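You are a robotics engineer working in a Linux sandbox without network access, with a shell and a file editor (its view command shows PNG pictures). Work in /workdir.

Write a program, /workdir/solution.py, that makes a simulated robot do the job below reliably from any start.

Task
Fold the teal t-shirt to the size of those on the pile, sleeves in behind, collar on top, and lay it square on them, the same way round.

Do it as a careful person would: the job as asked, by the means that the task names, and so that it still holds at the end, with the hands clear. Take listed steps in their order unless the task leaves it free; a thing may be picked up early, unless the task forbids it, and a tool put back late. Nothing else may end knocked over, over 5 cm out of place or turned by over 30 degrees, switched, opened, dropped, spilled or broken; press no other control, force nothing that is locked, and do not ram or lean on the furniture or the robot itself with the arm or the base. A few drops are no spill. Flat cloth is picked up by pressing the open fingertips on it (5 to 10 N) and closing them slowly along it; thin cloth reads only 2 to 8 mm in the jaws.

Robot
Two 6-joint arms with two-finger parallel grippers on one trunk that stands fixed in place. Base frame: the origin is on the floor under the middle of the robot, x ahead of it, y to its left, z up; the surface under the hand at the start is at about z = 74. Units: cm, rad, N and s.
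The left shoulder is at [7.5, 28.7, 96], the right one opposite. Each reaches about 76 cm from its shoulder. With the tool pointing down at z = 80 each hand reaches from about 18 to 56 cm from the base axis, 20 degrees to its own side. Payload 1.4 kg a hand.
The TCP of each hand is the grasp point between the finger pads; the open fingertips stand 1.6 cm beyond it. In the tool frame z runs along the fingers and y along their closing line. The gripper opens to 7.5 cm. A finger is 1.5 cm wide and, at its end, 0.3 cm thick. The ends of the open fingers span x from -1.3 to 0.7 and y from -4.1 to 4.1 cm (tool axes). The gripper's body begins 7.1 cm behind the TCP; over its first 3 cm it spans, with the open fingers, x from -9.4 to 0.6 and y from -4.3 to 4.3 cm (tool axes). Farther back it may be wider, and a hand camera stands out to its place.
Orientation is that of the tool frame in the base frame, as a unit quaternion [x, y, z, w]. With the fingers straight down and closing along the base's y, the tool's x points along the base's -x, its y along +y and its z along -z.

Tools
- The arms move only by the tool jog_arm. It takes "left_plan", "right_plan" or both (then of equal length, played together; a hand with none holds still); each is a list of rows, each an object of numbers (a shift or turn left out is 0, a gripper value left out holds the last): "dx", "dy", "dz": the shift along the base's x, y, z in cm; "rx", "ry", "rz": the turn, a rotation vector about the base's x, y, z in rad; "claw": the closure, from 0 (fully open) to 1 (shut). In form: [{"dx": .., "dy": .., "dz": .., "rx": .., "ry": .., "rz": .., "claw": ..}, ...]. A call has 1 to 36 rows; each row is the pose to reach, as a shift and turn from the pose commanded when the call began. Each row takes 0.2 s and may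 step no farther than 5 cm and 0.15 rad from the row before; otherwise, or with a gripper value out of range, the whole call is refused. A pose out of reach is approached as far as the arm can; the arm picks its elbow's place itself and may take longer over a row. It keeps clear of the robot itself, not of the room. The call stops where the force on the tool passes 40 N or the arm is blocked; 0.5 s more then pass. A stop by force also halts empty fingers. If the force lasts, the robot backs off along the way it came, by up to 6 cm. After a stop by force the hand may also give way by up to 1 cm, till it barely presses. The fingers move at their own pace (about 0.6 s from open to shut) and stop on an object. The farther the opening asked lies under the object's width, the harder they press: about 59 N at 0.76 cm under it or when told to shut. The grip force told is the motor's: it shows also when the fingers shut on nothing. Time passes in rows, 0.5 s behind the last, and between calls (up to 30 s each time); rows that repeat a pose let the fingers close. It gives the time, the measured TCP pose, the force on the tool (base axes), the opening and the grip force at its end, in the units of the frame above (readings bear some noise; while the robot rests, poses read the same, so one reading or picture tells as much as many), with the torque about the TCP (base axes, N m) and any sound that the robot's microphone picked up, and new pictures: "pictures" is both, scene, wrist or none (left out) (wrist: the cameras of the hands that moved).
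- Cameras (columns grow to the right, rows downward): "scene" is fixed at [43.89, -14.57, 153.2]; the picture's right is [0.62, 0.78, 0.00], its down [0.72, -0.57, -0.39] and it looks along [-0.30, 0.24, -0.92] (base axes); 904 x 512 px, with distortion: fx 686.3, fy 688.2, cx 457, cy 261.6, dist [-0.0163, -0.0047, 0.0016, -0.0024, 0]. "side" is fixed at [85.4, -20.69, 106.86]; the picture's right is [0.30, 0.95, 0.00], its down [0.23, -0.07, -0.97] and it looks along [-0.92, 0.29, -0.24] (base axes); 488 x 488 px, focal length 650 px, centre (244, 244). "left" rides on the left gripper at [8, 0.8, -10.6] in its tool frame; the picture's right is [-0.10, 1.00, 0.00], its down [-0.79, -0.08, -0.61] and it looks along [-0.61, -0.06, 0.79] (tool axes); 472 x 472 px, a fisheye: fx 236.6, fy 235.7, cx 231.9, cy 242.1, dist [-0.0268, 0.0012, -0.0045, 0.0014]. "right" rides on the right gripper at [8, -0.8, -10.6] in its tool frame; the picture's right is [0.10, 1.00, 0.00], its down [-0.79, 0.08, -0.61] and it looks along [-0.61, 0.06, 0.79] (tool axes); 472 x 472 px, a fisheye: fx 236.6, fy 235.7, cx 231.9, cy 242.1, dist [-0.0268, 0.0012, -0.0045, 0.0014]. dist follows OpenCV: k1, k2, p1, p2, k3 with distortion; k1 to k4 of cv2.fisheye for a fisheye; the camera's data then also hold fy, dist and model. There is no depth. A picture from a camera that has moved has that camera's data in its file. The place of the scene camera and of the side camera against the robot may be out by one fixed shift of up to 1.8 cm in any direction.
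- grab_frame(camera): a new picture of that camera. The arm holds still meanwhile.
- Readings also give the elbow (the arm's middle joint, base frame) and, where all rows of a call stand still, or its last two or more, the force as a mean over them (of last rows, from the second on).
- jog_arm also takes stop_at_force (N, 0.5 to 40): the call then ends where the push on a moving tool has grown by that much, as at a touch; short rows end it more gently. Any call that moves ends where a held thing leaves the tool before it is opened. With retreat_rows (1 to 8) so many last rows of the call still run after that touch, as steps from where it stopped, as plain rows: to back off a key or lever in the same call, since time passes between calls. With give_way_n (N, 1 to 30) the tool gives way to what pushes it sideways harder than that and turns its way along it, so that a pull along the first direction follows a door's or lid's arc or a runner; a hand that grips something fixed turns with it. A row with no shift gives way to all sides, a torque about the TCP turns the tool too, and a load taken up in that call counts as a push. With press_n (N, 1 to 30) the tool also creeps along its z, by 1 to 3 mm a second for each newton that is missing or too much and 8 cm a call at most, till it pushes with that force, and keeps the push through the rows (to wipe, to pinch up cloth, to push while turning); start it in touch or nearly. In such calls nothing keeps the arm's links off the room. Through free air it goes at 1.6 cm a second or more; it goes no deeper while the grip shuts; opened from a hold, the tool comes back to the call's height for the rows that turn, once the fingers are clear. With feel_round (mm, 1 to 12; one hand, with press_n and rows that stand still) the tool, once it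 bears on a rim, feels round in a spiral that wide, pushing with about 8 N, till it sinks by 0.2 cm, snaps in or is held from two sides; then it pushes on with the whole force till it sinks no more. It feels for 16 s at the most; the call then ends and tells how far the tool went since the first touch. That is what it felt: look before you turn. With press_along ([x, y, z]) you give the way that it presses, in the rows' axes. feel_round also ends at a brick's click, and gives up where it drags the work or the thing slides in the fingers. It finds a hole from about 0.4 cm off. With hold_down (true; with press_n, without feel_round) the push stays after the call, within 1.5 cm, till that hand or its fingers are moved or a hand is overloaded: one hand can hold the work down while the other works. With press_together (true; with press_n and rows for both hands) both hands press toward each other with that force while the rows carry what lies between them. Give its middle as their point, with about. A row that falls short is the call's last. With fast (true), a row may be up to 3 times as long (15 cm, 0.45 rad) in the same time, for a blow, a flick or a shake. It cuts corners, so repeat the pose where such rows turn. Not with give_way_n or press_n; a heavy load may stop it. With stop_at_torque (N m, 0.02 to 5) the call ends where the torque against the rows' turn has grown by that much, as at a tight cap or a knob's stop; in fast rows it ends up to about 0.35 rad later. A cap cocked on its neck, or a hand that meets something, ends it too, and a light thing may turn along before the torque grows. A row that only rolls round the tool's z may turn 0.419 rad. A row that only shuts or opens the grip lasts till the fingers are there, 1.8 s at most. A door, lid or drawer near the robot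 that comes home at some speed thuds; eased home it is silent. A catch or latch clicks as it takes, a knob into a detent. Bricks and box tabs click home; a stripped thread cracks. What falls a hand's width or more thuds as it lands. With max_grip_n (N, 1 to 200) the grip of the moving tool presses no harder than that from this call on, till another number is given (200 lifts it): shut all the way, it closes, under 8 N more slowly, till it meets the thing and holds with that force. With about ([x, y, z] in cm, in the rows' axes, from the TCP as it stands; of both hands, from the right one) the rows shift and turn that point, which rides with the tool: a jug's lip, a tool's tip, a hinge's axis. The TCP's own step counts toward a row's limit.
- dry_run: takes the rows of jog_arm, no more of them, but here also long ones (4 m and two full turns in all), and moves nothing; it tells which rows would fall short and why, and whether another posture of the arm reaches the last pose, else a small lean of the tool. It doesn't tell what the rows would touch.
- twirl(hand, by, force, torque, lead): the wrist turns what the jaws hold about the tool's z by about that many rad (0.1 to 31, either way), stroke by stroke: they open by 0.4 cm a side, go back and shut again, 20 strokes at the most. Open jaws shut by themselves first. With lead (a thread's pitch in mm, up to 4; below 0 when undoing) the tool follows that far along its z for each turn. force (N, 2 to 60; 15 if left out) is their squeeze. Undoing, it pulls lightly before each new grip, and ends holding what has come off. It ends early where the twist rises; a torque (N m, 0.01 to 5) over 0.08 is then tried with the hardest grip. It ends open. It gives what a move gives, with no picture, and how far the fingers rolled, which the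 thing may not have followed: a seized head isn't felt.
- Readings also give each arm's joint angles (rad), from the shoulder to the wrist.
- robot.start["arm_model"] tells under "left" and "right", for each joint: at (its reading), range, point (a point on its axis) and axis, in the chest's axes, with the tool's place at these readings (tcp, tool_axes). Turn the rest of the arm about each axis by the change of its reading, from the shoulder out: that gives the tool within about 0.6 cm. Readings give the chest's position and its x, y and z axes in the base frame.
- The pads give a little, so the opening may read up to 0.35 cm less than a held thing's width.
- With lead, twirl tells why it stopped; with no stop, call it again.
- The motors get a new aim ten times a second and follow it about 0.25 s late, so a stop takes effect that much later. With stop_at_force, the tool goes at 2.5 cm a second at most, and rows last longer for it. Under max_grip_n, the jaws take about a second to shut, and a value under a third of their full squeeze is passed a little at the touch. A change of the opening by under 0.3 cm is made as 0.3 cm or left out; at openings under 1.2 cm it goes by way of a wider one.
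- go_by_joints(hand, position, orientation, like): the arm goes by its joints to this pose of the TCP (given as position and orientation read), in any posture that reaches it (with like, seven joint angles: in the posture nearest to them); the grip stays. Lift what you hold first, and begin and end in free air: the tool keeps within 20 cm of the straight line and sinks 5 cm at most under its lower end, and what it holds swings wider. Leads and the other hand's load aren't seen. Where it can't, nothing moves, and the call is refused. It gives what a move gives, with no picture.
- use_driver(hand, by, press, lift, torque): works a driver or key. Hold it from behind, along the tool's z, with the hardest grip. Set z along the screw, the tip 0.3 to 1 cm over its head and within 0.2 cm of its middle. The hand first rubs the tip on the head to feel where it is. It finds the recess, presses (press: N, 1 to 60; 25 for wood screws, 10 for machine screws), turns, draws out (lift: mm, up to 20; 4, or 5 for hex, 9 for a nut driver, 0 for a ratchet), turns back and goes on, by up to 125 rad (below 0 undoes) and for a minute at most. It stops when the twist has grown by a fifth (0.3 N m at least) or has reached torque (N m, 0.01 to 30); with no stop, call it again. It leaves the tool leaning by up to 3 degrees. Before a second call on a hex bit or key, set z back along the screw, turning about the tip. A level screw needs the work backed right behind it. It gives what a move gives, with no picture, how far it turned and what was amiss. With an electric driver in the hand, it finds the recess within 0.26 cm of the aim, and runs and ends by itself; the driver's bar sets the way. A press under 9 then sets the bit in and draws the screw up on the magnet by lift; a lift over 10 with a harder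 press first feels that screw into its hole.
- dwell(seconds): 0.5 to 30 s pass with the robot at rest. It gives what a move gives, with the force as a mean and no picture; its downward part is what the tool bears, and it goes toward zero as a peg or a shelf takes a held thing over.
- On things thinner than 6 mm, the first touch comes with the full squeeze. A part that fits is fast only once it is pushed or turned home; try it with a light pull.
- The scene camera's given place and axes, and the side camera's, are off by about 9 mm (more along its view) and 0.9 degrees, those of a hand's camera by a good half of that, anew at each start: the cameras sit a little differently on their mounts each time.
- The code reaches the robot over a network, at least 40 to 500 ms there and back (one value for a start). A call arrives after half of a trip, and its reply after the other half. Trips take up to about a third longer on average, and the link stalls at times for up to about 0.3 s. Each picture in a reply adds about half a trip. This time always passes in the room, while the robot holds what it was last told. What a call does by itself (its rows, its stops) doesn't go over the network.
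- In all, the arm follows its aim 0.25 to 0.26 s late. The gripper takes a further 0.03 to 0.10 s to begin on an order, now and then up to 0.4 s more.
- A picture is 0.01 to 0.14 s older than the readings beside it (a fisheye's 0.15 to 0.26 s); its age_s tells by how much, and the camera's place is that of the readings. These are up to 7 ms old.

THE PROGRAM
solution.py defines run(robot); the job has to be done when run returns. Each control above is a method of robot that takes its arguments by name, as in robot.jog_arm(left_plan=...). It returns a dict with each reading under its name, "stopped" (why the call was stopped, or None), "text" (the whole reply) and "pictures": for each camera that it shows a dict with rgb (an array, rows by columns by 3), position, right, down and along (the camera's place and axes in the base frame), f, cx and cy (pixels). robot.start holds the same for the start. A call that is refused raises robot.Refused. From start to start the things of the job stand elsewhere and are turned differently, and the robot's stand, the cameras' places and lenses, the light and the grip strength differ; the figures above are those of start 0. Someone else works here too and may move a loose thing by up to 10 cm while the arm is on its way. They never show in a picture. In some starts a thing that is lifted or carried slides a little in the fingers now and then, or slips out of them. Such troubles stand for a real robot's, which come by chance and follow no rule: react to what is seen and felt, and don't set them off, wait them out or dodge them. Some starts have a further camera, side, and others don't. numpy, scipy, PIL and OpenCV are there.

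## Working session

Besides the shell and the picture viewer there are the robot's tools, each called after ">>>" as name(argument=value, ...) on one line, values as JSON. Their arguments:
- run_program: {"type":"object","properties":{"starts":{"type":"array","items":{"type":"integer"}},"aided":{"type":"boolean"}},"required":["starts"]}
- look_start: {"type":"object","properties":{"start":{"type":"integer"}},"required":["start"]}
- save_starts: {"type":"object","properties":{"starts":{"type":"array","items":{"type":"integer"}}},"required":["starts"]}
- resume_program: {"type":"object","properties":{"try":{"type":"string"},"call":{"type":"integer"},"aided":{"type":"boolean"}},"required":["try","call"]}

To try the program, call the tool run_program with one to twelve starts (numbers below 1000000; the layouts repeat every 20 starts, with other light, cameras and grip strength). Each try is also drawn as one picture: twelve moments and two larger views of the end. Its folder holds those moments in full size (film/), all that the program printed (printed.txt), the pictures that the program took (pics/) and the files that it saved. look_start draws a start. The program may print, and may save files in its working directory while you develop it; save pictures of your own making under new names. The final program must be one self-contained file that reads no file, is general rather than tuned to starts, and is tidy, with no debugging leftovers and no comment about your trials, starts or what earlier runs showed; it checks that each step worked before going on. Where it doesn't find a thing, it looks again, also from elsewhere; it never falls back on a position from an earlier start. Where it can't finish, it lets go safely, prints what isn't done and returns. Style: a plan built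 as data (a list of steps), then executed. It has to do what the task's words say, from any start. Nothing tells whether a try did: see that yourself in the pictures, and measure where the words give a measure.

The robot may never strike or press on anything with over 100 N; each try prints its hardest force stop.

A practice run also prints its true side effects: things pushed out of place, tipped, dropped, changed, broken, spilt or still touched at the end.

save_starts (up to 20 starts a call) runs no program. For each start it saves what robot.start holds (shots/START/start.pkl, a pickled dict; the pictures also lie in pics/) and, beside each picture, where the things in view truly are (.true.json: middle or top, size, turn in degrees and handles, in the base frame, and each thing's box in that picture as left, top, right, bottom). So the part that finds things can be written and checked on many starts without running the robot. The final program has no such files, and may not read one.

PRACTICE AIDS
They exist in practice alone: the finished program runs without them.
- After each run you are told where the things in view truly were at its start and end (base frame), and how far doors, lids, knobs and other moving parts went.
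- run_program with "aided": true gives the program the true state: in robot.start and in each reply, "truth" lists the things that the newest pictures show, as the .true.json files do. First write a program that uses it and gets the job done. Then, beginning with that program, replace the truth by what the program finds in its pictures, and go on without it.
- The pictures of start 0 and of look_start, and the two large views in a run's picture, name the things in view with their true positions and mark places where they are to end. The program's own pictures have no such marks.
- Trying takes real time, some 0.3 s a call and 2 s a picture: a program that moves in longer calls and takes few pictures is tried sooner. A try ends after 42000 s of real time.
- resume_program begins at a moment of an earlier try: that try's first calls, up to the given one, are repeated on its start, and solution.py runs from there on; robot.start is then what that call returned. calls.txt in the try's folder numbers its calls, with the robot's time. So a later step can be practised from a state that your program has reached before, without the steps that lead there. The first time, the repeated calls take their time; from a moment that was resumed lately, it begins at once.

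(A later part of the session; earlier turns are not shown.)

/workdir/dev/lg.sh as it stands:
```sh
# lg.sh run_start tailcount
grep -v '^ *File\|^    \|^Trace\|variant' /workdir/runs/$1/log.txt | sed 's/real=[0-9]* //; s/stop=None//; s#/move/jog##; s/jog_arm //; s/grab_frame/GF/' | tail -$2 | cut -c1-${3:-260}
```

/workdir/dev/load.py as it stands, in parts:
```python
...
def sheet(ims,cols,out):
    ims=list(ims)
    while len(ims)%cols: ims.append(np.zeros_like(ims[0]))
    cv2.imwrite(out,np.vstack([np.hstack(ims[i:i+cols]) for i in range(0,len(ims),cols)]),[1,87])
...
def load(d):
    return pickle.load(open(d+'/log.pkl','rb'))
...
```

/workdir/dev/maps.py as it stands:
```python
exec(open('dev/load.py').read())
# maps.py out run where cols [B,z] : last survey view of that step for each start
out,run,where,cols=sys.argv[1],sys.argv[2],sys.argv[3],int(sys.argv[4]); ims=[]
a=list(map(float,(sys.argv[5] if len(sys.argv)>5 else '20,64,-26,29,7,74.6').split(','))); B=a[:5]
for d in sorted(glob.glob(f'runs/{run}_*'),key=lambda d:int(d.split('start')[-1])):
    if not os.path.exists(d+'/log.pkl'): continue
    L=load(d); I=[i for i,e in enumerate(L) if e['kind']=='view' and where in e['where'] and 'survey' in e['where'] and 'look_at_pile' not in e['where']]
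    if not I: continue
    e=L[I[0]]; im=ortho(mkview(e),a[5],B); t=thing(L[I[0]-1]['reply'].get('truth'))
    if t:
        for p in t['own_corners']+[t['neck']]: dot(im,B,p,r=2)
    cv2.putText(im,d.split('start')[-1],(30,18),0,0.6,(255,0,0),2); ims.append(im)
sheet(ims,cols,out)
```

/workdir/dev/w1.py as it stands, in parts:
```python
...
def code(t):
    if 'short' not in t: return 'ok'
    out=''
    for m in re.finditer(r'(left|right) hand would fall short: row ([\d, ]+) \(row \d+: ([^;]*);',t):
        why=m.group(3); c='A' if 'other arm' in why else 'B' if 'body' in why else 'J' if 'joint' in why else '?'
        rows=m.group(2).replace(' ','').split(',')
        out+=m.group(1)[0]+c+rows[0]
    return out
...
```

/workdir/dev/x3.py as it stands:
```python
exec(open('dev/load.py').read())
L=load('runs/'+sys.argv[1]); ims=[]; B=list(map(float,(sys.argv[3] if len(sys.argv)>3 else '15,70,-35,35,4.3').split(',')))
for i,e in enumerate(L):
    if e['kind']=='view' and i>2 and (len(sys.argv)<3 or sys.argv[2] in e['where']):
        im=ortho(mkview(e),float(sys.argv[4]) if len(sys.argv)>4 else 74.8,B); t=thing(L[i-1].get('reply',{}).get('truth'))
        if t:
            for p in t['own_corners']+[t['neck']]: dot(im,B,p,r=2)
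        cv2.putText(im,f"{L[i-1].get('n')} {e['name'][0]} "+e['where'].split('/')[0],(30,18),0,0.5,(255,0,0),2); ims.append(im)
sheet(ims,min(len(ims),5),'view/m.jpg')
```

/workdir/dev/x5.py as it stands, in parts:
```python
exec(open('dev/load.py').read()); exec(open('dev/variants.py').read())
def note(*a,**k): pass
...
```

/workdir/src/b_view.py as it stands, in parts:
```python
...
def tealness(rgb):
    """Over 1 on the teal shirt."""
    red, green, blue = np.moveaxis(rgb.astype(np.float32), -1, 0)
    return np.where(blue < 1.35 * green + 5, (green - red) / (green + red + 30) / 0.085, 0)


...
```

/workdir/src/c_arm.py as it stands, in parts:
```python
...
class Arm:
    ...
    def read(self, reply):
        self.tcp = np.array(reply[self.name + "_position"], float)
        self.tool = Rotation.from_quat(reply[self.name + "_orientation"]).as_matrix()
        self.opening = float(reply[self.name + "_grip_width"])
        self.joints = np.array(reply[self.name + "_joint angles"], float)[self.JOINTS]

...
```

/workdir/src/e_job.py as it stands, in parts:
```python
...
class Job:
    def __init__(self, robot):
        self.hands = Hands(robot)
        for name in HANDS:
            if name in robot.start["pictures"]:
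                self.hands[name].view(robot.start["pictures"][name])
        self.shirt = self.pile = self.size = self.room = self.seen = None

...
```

>>> run_program(starts=[964,982,1003,1029,1047,1072,1091,1114,1126,1156,1179,1181], aided=true)

```text
start 964: the program ran to its end; ended at 142 s after 68 calls; force stops 0; side effects: none; picture: runs/012_start964/film.png
truly, at the start (base frame, cm): teal t-shirt middle [39.6, -1.8, 75.2], its own corners (two of the hem, then the upper outer ends) [[47.1, 15.1, 75.1], [42.6, 12.4, 74.2], [54.1, 2.6, 74.8], [41.0, -11.5, 74.6]], the middle of its top edge [40.8, -19.5, 74.2], 47% lying open; folded yellow t-shirt middle [38.6, -40.8, 77.1], turned -78.0 degrees; folded white t-shirt middle [38.5, -39.9, 75.0], turned -80.0 degrees
truly, at the end (base frame, cm): teal t-shirt middle [38.1, -42.0, 79.1], its own corners (two of the hem, then the upper outer ends) [[34.9, -30.0, 74.7], [45.9, -49.7, 78.6], [41.8, -36.8, 78.3], [42.4, -28.6, 74.2]], the middle of its top edge [44.8, -37.8, 78.9], 34% lying open; folded yellow t-shirt middle [39.0, -41.8, 77.1], turned -76.0 degrees; folded white t-shirt middle [38.6, -39.9, 75.0], turned -80.0 degrees

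start 982: the program ran to its end; ended at 69 s after 37 calls; force stops 0; side effects: none; picture: runs/012_start982/film.png
truly, at the start (base frame, cm): teal t-shirt middle [46.5, -1.5, 75.2], its own corners (two of the hem, then the upper outer ends) [[50.9, 16.5, 75.1], [46.9, 13.0, 74.2], [59.9, 5.4, 74.8], [49.7, -10.7, 74.6]], the middle of its top edge [50.9, -18.7, 74.2], 47% lying open; folded yellow t-shirt middle [42.2, -40.6, 77.1], turned -84.0 degrees; folded white t-shirt middle [42.2, -39.9, 75.0], turned -87.0 degrees
truly, at the end (base frame, cm): teal t-shirt middle [35.0, -5.2, 75.1], its own corners (two of the hem, then the upper outer ends) [[27.4, -11.7, 75.4], [36.6, -12.6, 75.3], [33.0, -9.8, 76.3], [37.2, -7.2, 74.5]], the middle of its top edge [35.4, -17.9, 74.2], 34% lying open; folded white t-shirt middle [42.2, -39.9, 75.0], turned -87.0 degrees; folded yellow t-shirt middle [42.2, -40.6, 77.1], turned -84.0 degrees; checked napkin middle [83.9, -5.5, 75.3], its own corners [[98.1, 9.2, 74.0], [72.3, 12.0, 74.0], [73.0, -22.0, 74.0], [89.2, -23.6, 74.0]], 65% lying open
<run_path>.Trouble: a move was cut short (out of reach)

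start 1003: the program ran to its end; ended at 80 s after 43 calls; force stops 0; side effects: none; picture: runs/012_start1003/film.png
truly, at the start (base frame, cm): teal t-shirt middle [42.8, 2.5, 75.2], its own corners (two of the hem, then the upper outer ends) [[45.0, 20.9, 75.1], [41.5, 16.9, 74.2], [55.3, 11.0, 74.8], [47.0, -6.3, 74.6]], the middle of its top edge [49.2, -14.0, 74.2], 46% lying open; folded yellow t-shirt middle [48.0, -37.9, 77.1], turned -122.0 degrees; folded white t-shirt middle [47.8, -37.1, 75.0], turned -124.0 degrees
truly, at the end (base frame, cm): teal t-shirt middle [33.0, -4.5, 75.1], its own corners (two of the hem, then the upper outer ends) [[25.4, -10.8, 75.4], [37.8, -12.7, 75.3], [29.9, -10.7, 75.9], [35.3, -6.0, 74.5]], the middle of its top edge [35.6, -17.2, 74.2], 34% lying open; folded yellow t-shirt middle [48.0, -37.9, 77.1], turned -122.0 degrees; folded white t-shirt middle [47.8, -37.1, 75.0], turned -124.0 degrees; wooden cruet stand middle [73.6, -34.0, 75.3], turned 90.0 degrees
<run_path>.OutOfReach: the arms would be in each other's way

start 1029: the program ran to its end; ended at 86 s after 46 calls; force stops 0; side effects: none; picture: runs/012_start1029/film.png
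truly, at the start (base frame, cm): teal t-shirt middle [42.6, 7.1, 75.2], its own corners (two of the hem, then the upper outer ends) [[46.1, 25.3, 75.1], [42.3, 21.6, 74.2], [55.7, 14.7, 74.8], [46.2, -2.0, 74.6]], the middle of its top edge [47.8, -9.8, 74.2], 47% lying open; folded yellow t-shirt middle [47.8, -35.4, 77.1], turned -77.0 degrees; folded white t-shirt middle [47.7, -34.5, 75.0], turned -79.0 degrees
truly, at the end (base frame, cm): teal t-shirt middle [32.2, -3.8, 75.3], its own corners (two of the hem, then the upper outer ends) [[25.8, -10.9, 75.8], [31.6, -11.1, 76.8], [29.4, -8.5, 76.5], [35.2, -5.5, 74.6]], the middle of its top edge [33.4, -16.3, 74.2], 31% lying open; folded yellow t-shirt middle [47.8, -35.4, 77.1], turned -77.0 degrees; folded white t-shirt middle [47.7, -34.5, 75.0], turned -79.0 degrees
<run_path>.OutOfReach: the arms would be in each other's way

start 1047: the program ran to its end; ended at 69 s after 38 calls; force stops 0; side effects: none; picture: runs/012_start1047/film.png
truly, at the start (base frame, cm): teal t-shirt middle [30.7, -2.2, 75.2], its own corners (two of the hem, then the upper outer ends) [[36.2, 15.5, 75.1], [32.0, 12.2, 74.2], [44.5, 3.9, 74.9], [33.3, -11.6, 74.6]], the middle of its top edge [34.0, -19.6, 74.2], 47% lying open; folded yellow t-shirt middle [32.5, -40.8, 77.1], turned -71.0 degrees; folded white t-shirt middle [32.3, -40.3, 75.0], turned -74.0 degrees
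truly, at the end (base frame, cm): teal t-shirt middle [31.7, -5.0, 75.2], its own corners (two of the hem, then the upper outer ends) [[25.9, -12.1, 77.1], [35.7, -12.7, 75.3], [26.9, -9.3, 75.9], [33.9, -7.3, 74.5]], the middle of its top edge [31.3, -17.8, 74.2], 31% lying open; folded yellow t-shirt middle [32.5, -40.8, 77.1], turned -71.0 degrees; folded white t-shirt middle [32.3, -40.3, 75.0], turned -74.0 degrees; wooden cruet stand middle [63.6, -34.0, 75.3], turned 90.0 degrees; bread basket middle [69.0, 34.0, 76.0], turned 90.0 degrees
<run_path>.OutOfReach: the arms would be in each other's way

start 1072: the program ran to its end; ended at 77 s after 48 calls; force stops 0; side effects: none; picture: runs/012_start1072/film.png
truly, at the start (base frame, cm): teal t-shirt middle [30.5, -2.2, 75.2], its own corners (two of the hem, then the upper outer ends) [[37.9, 14.8, 75.1], [33.4, 12.0, 74.2], [44.9, 2.4, 74.9], [32.0, -11.8, 74.6]], the middle of its top edge [31.9, -19.9, 74.2], 47% lying open; folded yellow t-shirt middle [38.1, -39.6, 77.1], turned -104.0 degrees; folded white t-shirt middle [38.0, -39.4, 75.0], turned -106.0 degrees; wooden cruet stand middle [68.6, -39.0, 75.3], turned 90.0 degrees
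truly, at the end (base frame, cm): teal t-shirt middle [33.6, -5.9, 75.2], its own corners (two of the hem, then the upper outer ends) [[26.8, -13.0, 76.5], [36.9, -14.4, 75.9], [32.4, -8.8, 75.9], [35.1, -8.4, 74.5]], the middle of its top edge [34.7, -18.3, 74.2], 32% lying open; folded yellow t-shirt middle [38.1, -39.6, 77.1], turned -104.0 degrees; folded white t-shirt middle [38.0, -39.4, 75.0], turned -106.0 degrees; wooden cruet stand middle [68.6, -39.0, 75.3], turned 90.0 degrees
<run_path>.OutOfReach: the arms would be in each other's way

start 1091: the program ran to its end; ended at 80 s after 41 calls; force stops 0; side effects: none; picture: runs/012_start1091/film.png
truly, at the start (base frame, cm): teal t-shirt middle [36.6, -11.9, 75.2], its own corners (two of the hem, then the upper outer ends) [[40.3, 6.3, 75.1], [36.5, 2.6, 74.2], [49.8, -4.5, 74.9], [40.1, -21.0, 74.6]], the middle of its top edge [41.6, -28.9, 74.2], 47% lying open; folded yellow t-shirt middle [50.4, -49.9, 77.1], turned -87.0 degrees; folded white t-shirt middle [50.5, -49.5, 75.0], turned -89.0 degrees
truly, at the end (base frame, cm): teal t-shirt middle [34.5, -5.3, 75.2], its own corners (two of the hem, then the upper outer ends) [[28.0, -11.7, 76.0], [35.5, -13.0, 75.4], [28.7, -9.7, 76.0], [37.1, -7.7, 74.7]], the middle of its top edge [35.4, -18.0, 74.2], 31% lying open; checked napkin middle [83.9, -10.5, 75.3], its own corners [[98.1, 4.2, 74.0], [72.3, 7.0, 74.0], [73.0, -27.0, 74.0], [89.2, -28.6, 74.0]], 65% lying open
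<run_path>.Trouble: a move was cut short (out of reach)

start 1114: the program ran to its end; ended at 87 s after 44 calls; force stops 0; side effects: none; picture: runs/012_start1114/film.png
truly, at the start (base frame, cm): teal t-shirt middle [31.9, 2.0, 75.2], its own corners (two of the hem, then the upper outer ends) [[37.0, 19.8, 75.1], [33.0, 16.5, 74.2], [45.6, 8.4, 74.8], [34.6, -7.4, 74.6]], the middle of its top edge [35.5, -15.3, 74.2], 47% lying open; folded yellow t-shirt middle [42.6, -34.2, 77.1], turned -68.0 degrees; folded white t-shirt middle [42.4, -33.8, 75.0], turned -71.0 degrees
truly, at the end (base frame, cm): teal t-shirt middle [33.0, -1.9, 75.2], its own corners (two of the hem, then the upper outer ends) [[26.7, -9.7, 76.7], [38.4, -9.6, 75.0], [30.4, -6.3, 76.0], [35.5, -4.0, 74.5]], the middle of its top edge [32.8, -14.3, 74.2], 31% lying open; folded yellow t-shirt middle [42.6, -34.2, 77.1], turned -68.0 degrees; folded white t-shirt middle [42.4, -33.8, 75.0], turned -71.0 degrees; wooden cruet stand middle [68.6, -29.0, 75.3], turned 90.0 degrees
<run_path>.OutOfReach: the arms would be in each other's way

start 1126: the program ran to its end; ended at 88 s after 50 calls; force stops 0; side effects: none; picture: runs/012_start1126/film.png
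truly, at the start (base frame, cm): teal t-shirt middle [33.9, -9.5, 75.2], its own corners (two of the hem, then the upper outer ends) [[41.1, 7.6, 75.1], [36.7, 4.7, 74.2], [48.3, -4.8, 74.8], [35.5, -19.1, 74.6]], the middle of its top edge [35.5, -27.2, 74.2], 47% lying open; folded yellow t-shirt middle [44.9, -46.7, 77.1], turned -95.0 degrees; folded white t-shirt middle [44.7, -46.8, 75.0], turned -98.0 degrees
truly, at the end (base frame, cm): teal t-shirt middle [32.9, -5.4, 75.3], its own corners (two of the hem, then the upper outer ends) [[28.0, -10.0, 78.4], [32.5, -12.5, 75.8], [28.7, -10.1, 76.4], [36.0, -7.3, 74.5]], the middle of its top edge [34.6, -18.0, 74.2], 30% lying open; folded yellow t-shirt middle [44.9, -46.7, 77.1], turned -95.0 degrees; folded white t-shirt middle [44.7, -46.8, 75.0], turned -98.0 degrees
<run_path>.OutOfReach: the arms would be in each other's way

start 1156: the program ran to its end; ended at 53 s after 29 calls; force stops 0; side effects: checked napkin was pushed out of place; picture: runs/012_start1156/film.png
truly, at the start (base frame, cm): teal t-shirt middle [31.4, 3.2, 75.2], its own corners (two of the hem, then the upper outer ends) [[38.2, 20.4, 75.1], [33.8, 17.5, 74.2], [45.7, 8.2, 74.8], [33.2, -6.4, 74.6]], the middle of its top edge [33.4, -14.4, 74.2], 47% lying open; folded yellow t-shirt middle [38.2, -41.2, 77.1], turned -76.0 degrees; folded white t-shirt middle [38.0, -40.3, 75.0], turned -78.0 degrees; checked napkin middle [68.9, -0.5, 75.3], its own corners [[83.1, 14.2, 74.0], [57.3, 17.0, 74.0], [58.0, -17.0, 74.0], [74.2, -18.6, 74.0]], 65% lying open
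truly, at the end (base frame, cm): teal t-shirt middle [32.4, 0.3, 74.7], its own corners (two of the hem, then the upper outer ends) [[28.9, 22.4, 75.0], [33.9, 22.0, 76.3], [27.1, -10.8, 77.6], [35.2, -8.3, 74.5]], the middle of its top edge [34.4, -19.2, 74.2], 51% lying open; checked napkin middle [44.9, -5.1, 75.2], its own corners [[63.7, 8.1, 74.7], [33.5, 14.0, 76.1], [25.8, -15.5, 76.3], [56.6, -24.5, 74.3]], 89% lying open; bread basket middle [69.0, 34.0, 76.0], turned 90.0 degrees; folded yellow t-shirt middle [38.2, -41.2, 77.1], turned -76.0 degrees; folded white t-shirt middle [38.0, -40.3, 75.0], turned -78.0 degrees
  return _methods._mean(a, axis=axis, dtype=dtype,
  ret = ret.dtype.type(ret / rcount)
<run_path>.OutOfReach: the arms would be in each other's way

start 1179: the program ran to its end; ended at 72 s after 44 calls; force stops 0; side effects: none; picture: runs/012_start1179/film.png
truly, at the start (base frame, cm): teal t-shirt middle [36.5, 5.4, 75.2], its own corners (two of the hem, then the upper outer ends) [[45.9, 21.4, 75.1], [41.1, 19.2, 74.2], [51.4, 8.2, 74.8], [36.9, -4.4, 74.6]], the middle of its top edge [35.7, -12.3, 74.2], 47% lying open; folded yellow t-shirt middle [40.2, -39.7, 77.1], turned -112.0 degrees; folded white t-shirt middle [40.0, -38.9, 75.0], turned -114.0 degrees
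truly, at the end (base frame, cm): teal t-shirt middle [33.0, -5.4, 75.1], its own corners (two of the hem, then the upper outer ends) [[24.6, -11.1, 75.7], [35.1, -12.9, 75.2], [28.7, -9.9, 75.7], [35.5, -7.5, 74.5]], the middle of its top edge [33.8, -18.4, 74.2], 33% lying open; folded yellow t-shirt middle [40.2, -39.7, 77.1], turned -112.0 degrees; folded white t-shirt middle [40.0, -38.9, 75.0], turned -114.0 degrees; wooden cruet stand middle [68.6, -34.0, 75.3], turned 90.0 degrees
<run_path>.OutOfReach: the arms would be in each other's way

start 1181: the program ran to its end; ended at 76 s after 38 calls; force stops 0; side effects: none; picture: runs/012_start1181/film.png
truly, at the start (base frame, cm): teal t-shirt middle [35.4, 1.2, 75.2], its own corners (two of the hem, then the upper outer ends) [[38.2, 19.5, 75.1], [34.6, 15.7, 74.2], [48.2, 9.2, 74.9], [39.3, -7.7, 74.6]], the middle of its top edge [41.2, -15.5, 74.2], 47% lying open; folded yellow t-shirt middle [37.7, -45.8, 77.1], turned -79.0 degrees; folded white t-shirt middle [37.7, -44.8, 75.0], turned -81.0 degrees; wooden cruet stand middle [68.6, -39.0, 75.3], turned 90.0 degrees
truly, at the end (base frame, cm): teal t-shirt middle [33.0, -4.9, 75.3], its own corners (two of the hem, then the upper outer ends) [[27.7, -11.9, 75.2], [34.2, -12.1, 75.3], [28.0, -9.7, 75.8], [35.2, -7.1, 74.5]], the middle of its top edge [33.1, -17.6, 74.2], 30% lying open; folded yellow t-shirt middle [37.7, -45.8, 77.1], turned -79.0 degrees; folded white t-shirt middle [37.7, -44.8, 75.0], turned -81.0 degrees; wooden cruet stand middle [68.6, -39.0, 75.3], turned 90.0 degrees
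<run_path>.OutOfReach: the arms would be in each other's way
```

```bash
cd /workdir; for k in 964 982 1003 1029 1047 1072 1091 1114 1126 1156 1179 1181; do echo "== $k"; grep -h "# dry\|# unreach\|# short\|# chosen" runs/012_start$k/log.txt | grep -v "every row" | sed "s/the arm would meet //g; s/hand would fall short//g; s/; another posture of the arm reaches the last pose//g; s/{'text': //" | cut -c5-190 | head -7; done
```

```text
== 964
chosen {'choice': [[[-25, 0, -25], [0, 32, -80], 1.0, 2.0], [[58, 28, 55], [0, 30, 95], 1.3, 1.0]]}
chosen {'choice': [[[27.25, -21.43], 15.0], [-45, -45], [-75, -55]]}
== 982
chosen {'choice': [[[-25, 0, -25], [0, 32, -80], 1.0, 2.0], [[58, 28, 55], [0, 30, 95], 1.3, 1.0]]}
chosen {'choice': [[[28.98, -36.79], 7.81], [-45, -45], [-75, -55]]}
short ['right hand out of reach, approached as far as the arm can: row 12 (row 12: the other arm; short by 2.8 cm and 0.052 rad)']}
== 1003
dry "right : row 2, 3, 4, 5, 6, 7, 8, 9, 10, 11, 12, 13, 14, 15, 16, 17 (row 2: the robot's body; short by 4.5 cm and 0.052 rad; another posture of the arm reaches t"}
chosen {'choice': [[[-25, 0, -25], [0, 32, -80], 1.0, 2.0], [[70, 30, 62], [0, 30, 95], 1.3, 1.0]]}
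dry "left : row 2, 3, 5 (row 2: the robot's body; short by 6.3 cm and 0.017 rad)"}
dry "left : row 2, 3, 4, 5 (row 2: the robot's body; short by 6.3 cm and 0.017 rad)"}
dry "left : row 2 (row 2: the robot's body; short by 1.3 cm and 0.017 rad)"}
== 1029
chosen {'choice': [[[-25, 0, -25], [0, 32, -80], 1.0, 2.0], [[58, 28, 55], [0, 30, 95], 1.3, 1.0]]}
short ["right hand out of reach, approached as far as the arm can: row 7 (row 7: the robot's body; short by 1.5 cm and 0.035 rad)"]}
dry "left : row 1, 2, 3, 4, 5, 6 (row 1: the robot's body; short by 0.4 cm and 0.017 rad)"}
dry 'left : row 1, 4, 5, 6 (row 1: the other arm; short by 4.3 cm and 0.122 rad)'}
dry 'left : row 4 (row 4: the other arm; short by 0.3 cm and 0.0 rad)\nright : row 4 (row 4: th'}
dry "left : row 1, 2, 3, 4, 5, 6 (row 1: the robot's body; short by 0.4 cm and 0.017 rad)"}
dry 'left : row 1, 4, 5, 6 (row 1: the other arm; short by 4.3 cm and 0.122 rad)'}
== 1047
chosen {'choice': [[[-25, 0, -25], [0, 32, -80], 1.0, 2.0], [[58, 28, 55], [0, 30, 95], 1.3, 1.0]]}
dry 'left : row 4 (row 4: the other arm; short by 0.9 cm and 0.0 rad)'}
dry "left : row 2 (row 2: the robot's body; short by 0.3 cm and 0.0 rad)"}
dry 'left : row 4, 5, 6 (row 4: the other arm; short by 5.5 cm and 0.035 rad)\nright : row 4, 5'}
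== 1072
chosen {'choice': [[[-25, 0, -25], [0, 32, -80], 1.0, 2.0], [[58, 28, 55], [0, 30, 95], 1.3, 1.0]]}
dry 'left : row 1, 2, 4 (row 1: the other arm; short by 2.4 cm and 0.07 rad)\nright : row 1, 2,'}
dry 'left : row 1, 3 (row 1: the other arm; short by 1.3 cm and 0.052 rad)\nright : row 1, 2, 3'}
dry 'left : row 4, 5, 6 (row 4: the other arm; short by 5.4 cm and 0.017 rad)\nright : row 4, 5'}
dry 'left : row 1, 2, 4 (row 1: the other arm; short by 2.4 cm and 0.07 rad)\nright : row 1, 2,'}
dry 'left : row 1, 3 (row 1: the other arm; short by 1.3 cm and 0.052 rad)\nright : row 1, 2, 3'}
dry 'left : row 4, 5, 6 (row 4: the other arm; short by 5.4 cm and 0.017 rad)\nright : row 4, 5'}
== 1091
chosen {'choice': [[[-25, 0, -25], [0, 32, -80], 1.0, 2.0], [[58, 28, 55], [0, 30, 95], 1.3, 1.0]]}
chosen {'choice': [[[34.61, -29.87], 6.41], [-45, -45], [-45, -45]]}
short ['right hand out of reach, approached as far as the arm can: row 12 (row 12: the other arm; short by 2.7 cm and 0.07 rad)']}
== 1114
chosen {'choice': [[[-25, 0, -25], [0, 32, -80], 1.0, 2.0], [[58, 28, 55], [0, 30, 95], 1.3, 1.0]]}
dry 'left : row 5 (row 5: the other arm; short by 2.8 cm and 0.07 rad)'}
dry 'left : row 5 (row 5: the other arm; short by 1.6 cm and 0.035 rad)\nright : row 5 (row 5: '}
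dry "left : row 2, 18 (row 2: the robot's body; short by 1.6 cm and 0.017 rad)"}
dry 'left : row 5, 18 (row 5: the other arm; short by 2.8 cm and 0.07 rad)'}
dry 'left : row 5, 18 (row 5: the other arm; short by 1.6 cm and 0.035 rad)\nright : row 5 (row'}
dry "left : row 2, 17, 18, 19 (row 2: the robot's body; short by 1.6 cm and 0.017 rad)"}
== 1126
chosen {'choice': [[[-25, 0, -25], [0, 32, -80], 1.0, 2.0], [[58, 28, 55], [0, 30, 95], 1.3, 1.0]]}
dry "left : row 1, 2, 3, 4, 5, 6 (row 1: the robot's body; short by 0.7 cm and 0.035 rad)\nright hand would fall sho"}
dry 'left : row 4, 5, 6 (row 4: the other arm; short by 5.0 cm and 0.017 rad)\nright : row 4, 6'}
dry "left : row 2 (row 2: the robot's body; short by 0.4 cm and 0.0 rad)"}
dry "left : row 1, 2, 3, 4, 5, 6 (row 1: the robot's body; short by 0.7 cm and 0.035 rad)\nright hand would fall sho"}
dry 'left : row 4, 5 (row 4: the other arm; short by 5.0 cm and 0.017 rad)\nright : row 4, 6 (r'}
dry "left : row 2 (row 2: the robot's body; short by 0.4 cm and 0.0 rad)"}
== 1156
short ["right hand out of reach, approached as far as the arm can: row 4 (row 4: the robot's body; short by 0.8 cm and 0.0 rad)"]}
dry "right : row 1, 2, 3, 4, 5, 6, 10, 11, 12, 13, 14, 15 (row 1: the robot's body; short by 11.7 cm and 0.332 rad; no clear posture reaches the last pose from here;"}
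dry 'left : row 11 (row 11: the other arm; short by 2.8 cm and 0.052 rad; no clear posture reaches the last pose from here)\nright : row 1, 2, 3,'}
dry 'left : row 10, 11 (row 10: the other arm; short by 0.5 cm and 0.0 rad; no clear posture reaches the last pose from here)\nright : row 1, 2, '}
dry "right : row 2, 3, 4, 5, 6, 7, 10, 11, 12, 13, 14, 15 (row 2: the robot's body; short by 6.3 cm and 0.105 rad; no clear posture reaches the last pose from here; "}
dry 'left : row 12, 13 (row 12: the other arm; short by 2.2 cm and 0.0 rad; no clear posture reaches the last pose from here)\nright : row 2, 3, '}
== 1179
chosen {'choice': [[[-25, 0, -25], [0, 32, -80], 1.0, 2.0], [[58, 28, 55], [0, 30, 95], 1.3, 1.0]]}
dry 'left : row 1, 2, 3 (row 1: the other arm; short by 1.1 cm and 0.035 rad)\nright : row 1, 2'}
dry 'left : row 1, 2, 3 (row 1: the other arm; short by 1.1 cm and 0.035 rad)\nright : row 1, 2'}
dry 'left : row 4, 5, 6 (row 4: the other arm; short by 3.2 cm and 0.017 rad)\nright : row 4, 6'}
dry 'left : row 1, 2, 3, 14 (row 1: the other arm; short by 1.1 cm and 0.035 rad)\nright : row '}
dry 'left : row 1, 2, 3, 14, 15, 16, 17, 18 (row 1: the other arm; short by 1.1 cm and 0.035 rad)\nright hand would '}
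dry 'left : row 4, 5, 6, 19 (row 4: the other arm; short by 3.2 cm and 0.017 rad)\nright : row '}
== 1181
chosen {'choice': [[[-25, 0, -25], [0, 32, -80], 1.0, 2.0], [[58, 28, 55], [0, 30, 95], 1.3, 1.0]]}
unreachable {'choice': [[[26.13, -43.14], 14.55], [-45, -45], [-45, -45]], 'why': 'the left hand cannot reach [ 30. -34.  80.]'}
unreachable {'choice': [[[26.13, -43.14], 14.55], [-45, -45], [-75, -55]], 'why': 'the left hand cannot reach [ 30. -34.  80.]'}
unreachable {'choice': [[[26.13, -43.14], 14.55], [-180, -45], [-90, -45]], 'why': 'the left hand cannot reach [ 30. -34.  80.]'}
unreachable {'choice': [[[27.87, -42.69], 14.55], [-45, -45], [-45, -45]], 'why': 'the left hand cannot reach [ 31. -34.  80.]'}
unreachable {'choice': [[[27.87, -42.69], 14.55], [-45, -45], [-75, -55]], 'why': 'the left hand cannot reach [ 31. -34.  80.]'}
unreachable {'choice': [[[27.87, -42.69], 14.55], [-180, -45], [-90, -45]], 'why': 'the left hand cannot reach [ 31. -34.  80.]'}
```

View /workdir/runs/012_start964/film.png

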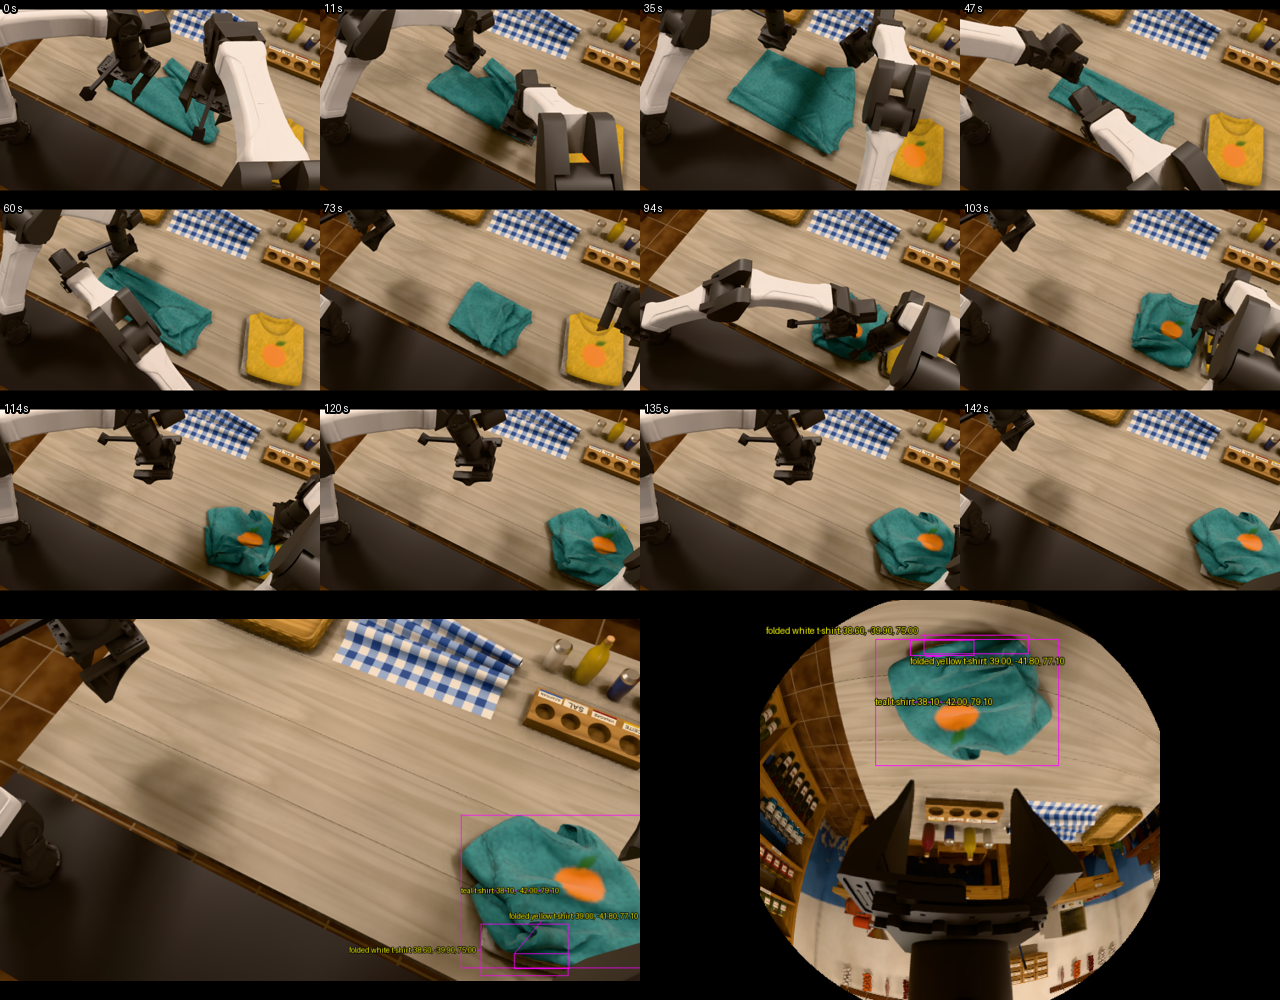

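```bash
cd /workdir; cat > dev/seq.py <<'E'
exec(open('dev/load.py').read())
# seq.py run_start from_call to_call cols H [cams]: raw pictures in order
L=load('runs/'+sys.argv[1]); a,b,cols,H=map(int,sys.argv[2:6]); cams=sys.argv[6].split(',') if len(sys.argv)>6 else ('scene','left','right'); ims=[]
for e in L:
    if 'n' in e and a<=e['n']<=b:
        for c,p in (e['reply'].get('pictures') or {}).items():
            if c not in cams: continue
            im=np.ascontiguousarray(p['rgb'][...,::-1]); im=np.uint8((im/255.)**0.8*255)
            if c=='scene':
                m=tealness(cv2.blur(p['rgb'],(5,5)))>1.5; r,q=np.nonzero(m); h=min(im.shape[:2]); 
                x=int(np.clip((np.median(q) if len(q) else 0)-h/2,0,im.shape[1]-h)); im=im[:h,x:x+h]
            else: im=im[20:340,76:396]
            im=cv2.resize(im,(H,H),interpolation=cv2.INTER_AREA if H<im.shape[0] else cv2.INTER_CUBIC); cv2.putText(im,f"{e['n']} {c}",(3,14),0,0.5,(0,255,255),1); ims.append(im)
sheet(ims,cols,'view/s.jpg')
E
sh dev/lg.sh 012_start964 62 200 | grep -v "miss\|sunk"; python dev/seq.py 012_start964 32 60 6 250
```

```text
40 turn_over/pinch t=81.6  | l n=9 p=[26.27, 3.1, 76.55] F=[-1.5, 1.8, 17.1] w=4.96 g=0.0 | r n=9 p=[41.45, 3.71, 76.12] F=[-0.1, -0.1, 8.9] w=4.96 g=0.0
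41 turn_over/pinch t=83.6  | l n=2 p=[27.43, 1.77, 76.65] F=[0.1, 1.0, 15.0] w=0.64 g=37.2 | r n=2 p=[40.88, 4.16, 76.16] F=[-0.6, -0.8, 7.1] w=0.56 g=56.9
  # held {'widths': {'left': 0.64, 'right': 0.56}}
42 turn_over t=90.1  | l n=28 p=[48.43, -8.1, 99.81] F=[-4.3, 2.8, -2.1] w=0.6 g=35.5 | r n=28 p=[51.93, -21.56, 99.6] F=[-5.2, 0.9, -2.9] w=0.48 g=57.2
43 turn_over t=93.8  | l n=12 p=[27.6, -15.07, 78.75] F=[-2.6, 2.1, 1.6] w=0.6 g=35.1 | r n=12 p=[31.18, -27.49, 78.46] F=[2.9, 2.0, -1.3] w=0.48 g=57.0
44 turn_over t=96.5  | l n=7 p=[24.88, -14.8, 87.13] F=[0.0, -1.1, -1.0] w=3.52 g=0.0 | r n=7 p=[29.53, -28.9, 87.15] F=[0.4, -0.4, -1.8] w=3.52 g=0.1
45 turn_over/look_at_packet/look_at_shirt/survey t=100.6  | l n=14 p=[32.69, 35.94, 94.52] F=[-1.8, -0.3, -1.2] w=7.52 g=0.0 | r n=14 p=[31.96, -31.01, 101.89] F=[0.4, 0.0, -1.7] w=7.52 g=0.1
46 GF turn_over/look_at_packet/look_at_shirt/survey/view t=None 
  # lies {'box': [[35.15, -19.31], 3.0], 'length': 22.79, 'width': 22.25, 'home': [[38.73, -41.13], 15.0], 'misfit': 24.62}
  # pull {'best': [0.19, [-0.89, 10.13], -90, [40.6, -51.12]]}
47 drag_onto_pile/pinch t=103.4  | r n=7 p=[34.6, -29.81, 81.81] F=[0.5, -0.5, 1.1] w=5.52 g=0.1
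48 GF drag_onto_pile/pinch/view t=None 
  # slip {'name': 'right', 'slip': [0.15, -0.31, 0.65], 'doubt': 0.33, 'goal': [34.79, -29.46, 74.5]}
49 drag_onto_pile/pinch t=106.6  | r n=9 p=[34.52, -28.44, 76.07] F=[-1.5, 2.1, 12.3] w=5.48 g=0.1
50 drag_onto_pile/pinch t=108.3  | r n=2 p=[34.49, -28.0, 75.95] F=[-1.0, 3.4, 15.6] w=0.52 g=57.3
  # held {'widths': {'right': 0.52}}
51 drag_onto_pile t=110.8  | r n=8 p=[36.79, -38.18, 83.46] F=[-3.9, 1.2, -0.4] w=0.52 g=57.1
52 drag_onto_pile/spy t=113.9  | l n=10 p=[35.88, 0.98, 96.43] F=[-2.7, 1.8, -2.1] w=7.52 g=0.0
53 GF drag_onto_pile/spy t=None 
54 drag_onto_pile t=116.7  | r n=6 p=[39.97, -48.68, 81.91] F=[-3.3, 2.7, 0.2] w=0.52 g=57.0
55 GF drag_onto_pile/spy t=None 
56 drag_onto_pile/let_go t=119.7  | r n=7 p=[41.1, -51.91, 91.09] F=[0.1, -0.2, -1.1] w=3.52 g=0.1
57 drag_onto_pile/look_at_packet/look_at_shirt/survey t=123.0  | l n=11 p=[32.74, 36.02, 94.22] F=[-2.4, -0.7, -1.3] w=7.52 g=0.0 | r n=11 p=[38.1, -42.49, 101.76] F=[3.7, -2.0, 1.8] w=7.52 g=0.3
58 GF drag_onto_pile/look_at_packet/look_at_shirt/survey/view t=None 
  # lies {'box': [[37.93, -38.18], -0.0], 'length': 22.64, 'width': 26.14, 'home': [[38.73, -41.13], 15.0], 'misfit': 7.1}
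  # pull {'best': [0.13, [-3.82, 12.07], -90, [38.08, -53.78]]}
59 drag_onto_pile/pinch t=125.7  | r n=6 p=[34.18, -50.4, 86.03] F=[0.8, -0.3, 1.2] w=5.52 g=0.1
60 GF drag_onto_pile/pinch/view t=None 
  # slip {'name': 'right', 'slip': [0.45, -0.23, -0.9], 'doubt': 0.18, 'goal': [34.11, -50.25, 78.7]}
61 drag_onto_pile/pinch t=128.9  | r n=9 p=[33.6, -50.14, 80.43] F=[-0.3, 0.2, 11.2] w=5.52 g=0.1
62 drag_onto_pile/pinch t=130.7  | r n=2 p=[33.47, -49.14, 80.35] F=[2.1, 1.3, 13.2] w=0.68 g=12.7
  # held {'widths': {'right': 0.68}}
63 drag_onto_pile t=132.1  | r n=3 p=[37.11, -51.68, 81.95] F=[-4.6, 3.2, 1.0] w=0.64 g=11.0
64 drag_onto_pile/spy t=135.3  | l n=10 p=[35.88, 1.06, 96.09] F=[-4.0, 0.9, -1.5] w=7.52 g=0.0
65 GF drag_onto_pile/spy t=None 
66 drag_onto_pile/let_go t=138.3  | r n=7 p=[38.43, -54.48, 91.15] F=[-0.3, 0.2, -1.3] w=3.56 g=0.0
67 drag_onto_pile/look_at_packet/look_at_shirt/survey t=141.7  | l n=11 p=[32.81, 36.39, 94.52] F=[-3.3, -0.5, -1.1] w=7.52 g=0.0 | r n=11 p=[36.72, -43.56, 101.82] F=[1.7, -1.3, 0.8] w=7.52 g=0.1
68 GF drag_onto_pile/look_at_packet/look_at_shirt/survey/view t=None 
```

View /workdir/view/s.jpg

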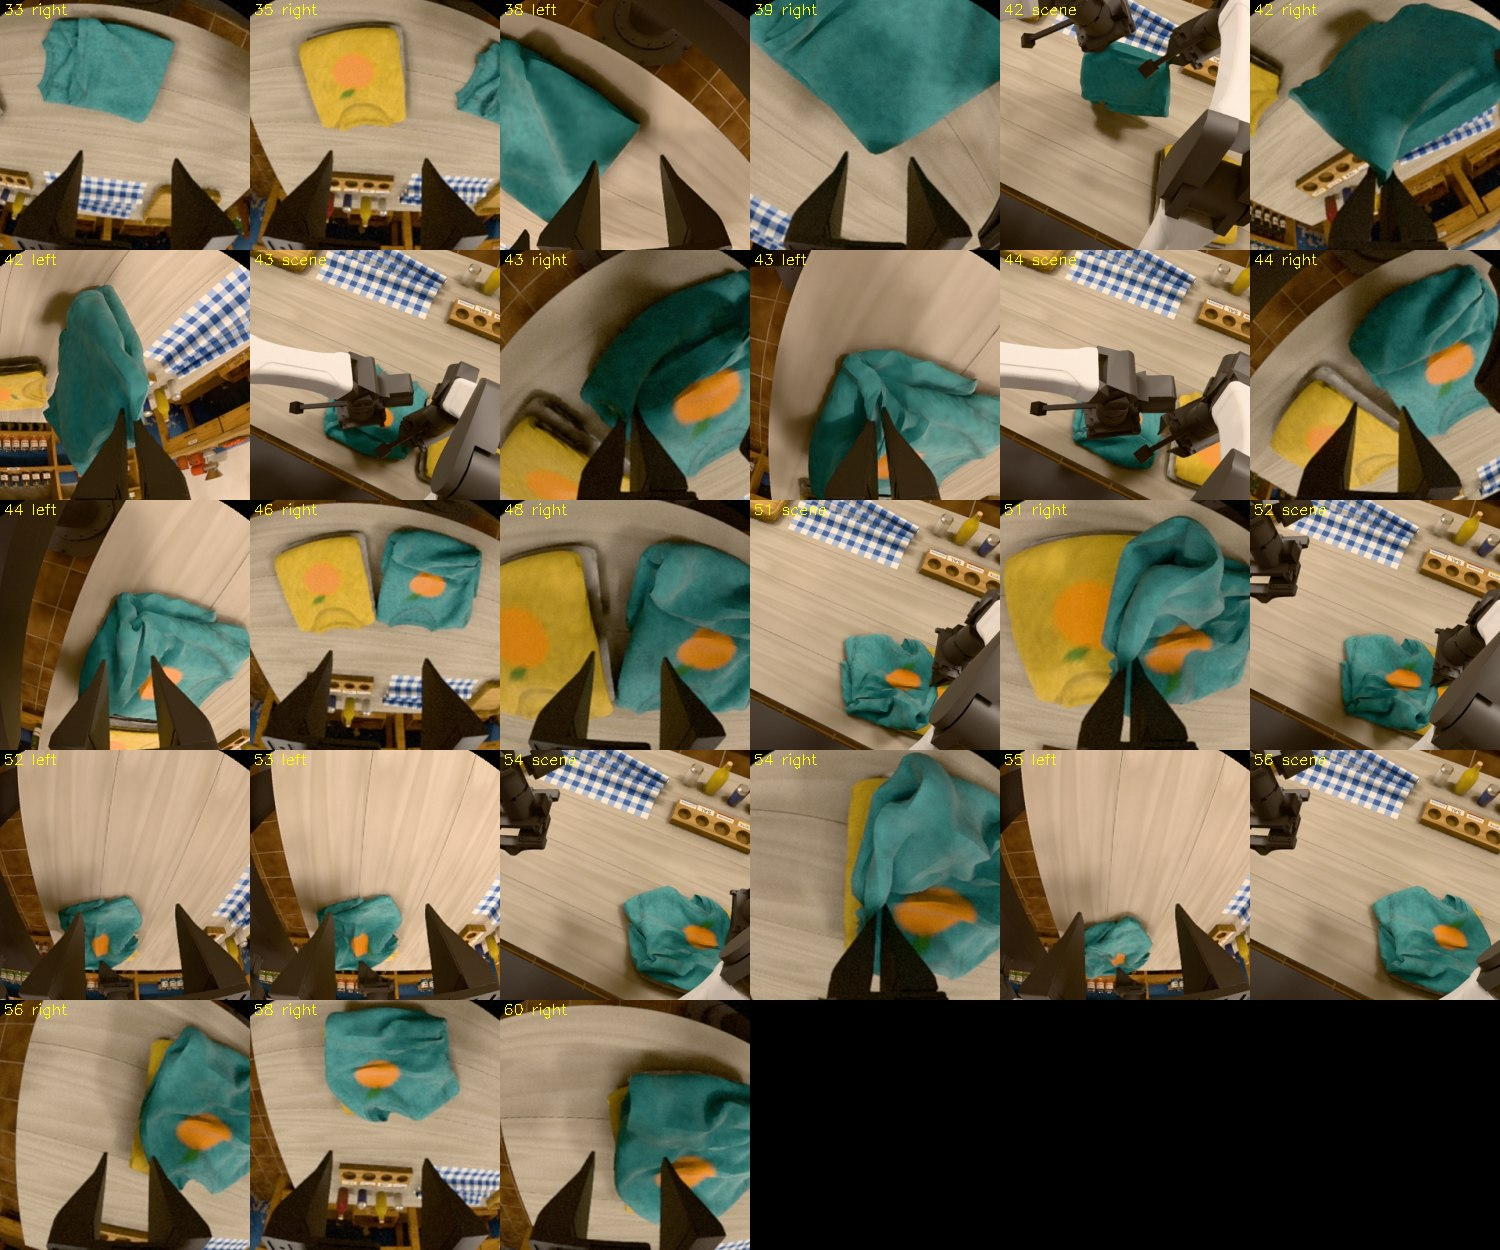

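```bash
cd /workdir; python dev/x3.py 012_start964 look_at_packet 18,56,-58,-2,9 77; cp view/m.jpg view/m1.jpg; python dev/maps.py view/m.jpg 012 fold_in_half 6 18,50,-24,10,7.3,76;  python dev/maps.py view/m2.jpg 012 fold_far_side 6 20,50,-23,29,4.8,75; python - <<'E'
import cv2,numpy as np
ims=[cv2.imread(f'/workdir/view/{n}.jpg') for n in('m1','m2','m')]; W=max(i.shape[1] for i in ims)
cv2.imwrite('/workdir/view/m.jpg',np.vstack([np.pad(i,((0,0),(0,W-i.shape[1]),(0,0))) for i in ims]))
E
grep -h "# packet" runs/012*/log.txt
```

```text
  # packet {'box': [[32.89, -4.27], -88.0], 'length': 23.62, 'width': 21.98}
  # packet {'box': [[32.35, -4.66], -89.0], 'length': 23.01, 'width': 20.12}
  # packet {'box': [[32.37, -8.04], -96.0], 'length': 22.81, 'width': 19.91}
  # packet {'box': [[33.67, -6.46], -94.0], 'length': 22.59, 'width': 20.72}
  # packet {'box': [[34.43, -6.58], -93.0], 'length': 23.25, 'width': 19.4}
  # packet {'box': [[33.36, -3.75], -93.0], 'length': 22.43, 'width': 20.28}
  # packet {'box': [[33.12, -6.38], -90.0], 'length': 22.75, 'width': 19.25}
  # packet {'box': [[32.53, -6.39], -95.0], 'length': 23.67, 'width': 21.08}
  # packet {'box': [[32.67, -6.14], -94.0], 'length': 23.08, 'width': 19.34}
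  # packet {'box': [[32.79, -6.03], -96.0], 'length': 23.51, 'width': 19.15}
  # packet {'box': [[34.9, -6.19], -93.0], 'length': 23.44, 'width': 20.79}
```

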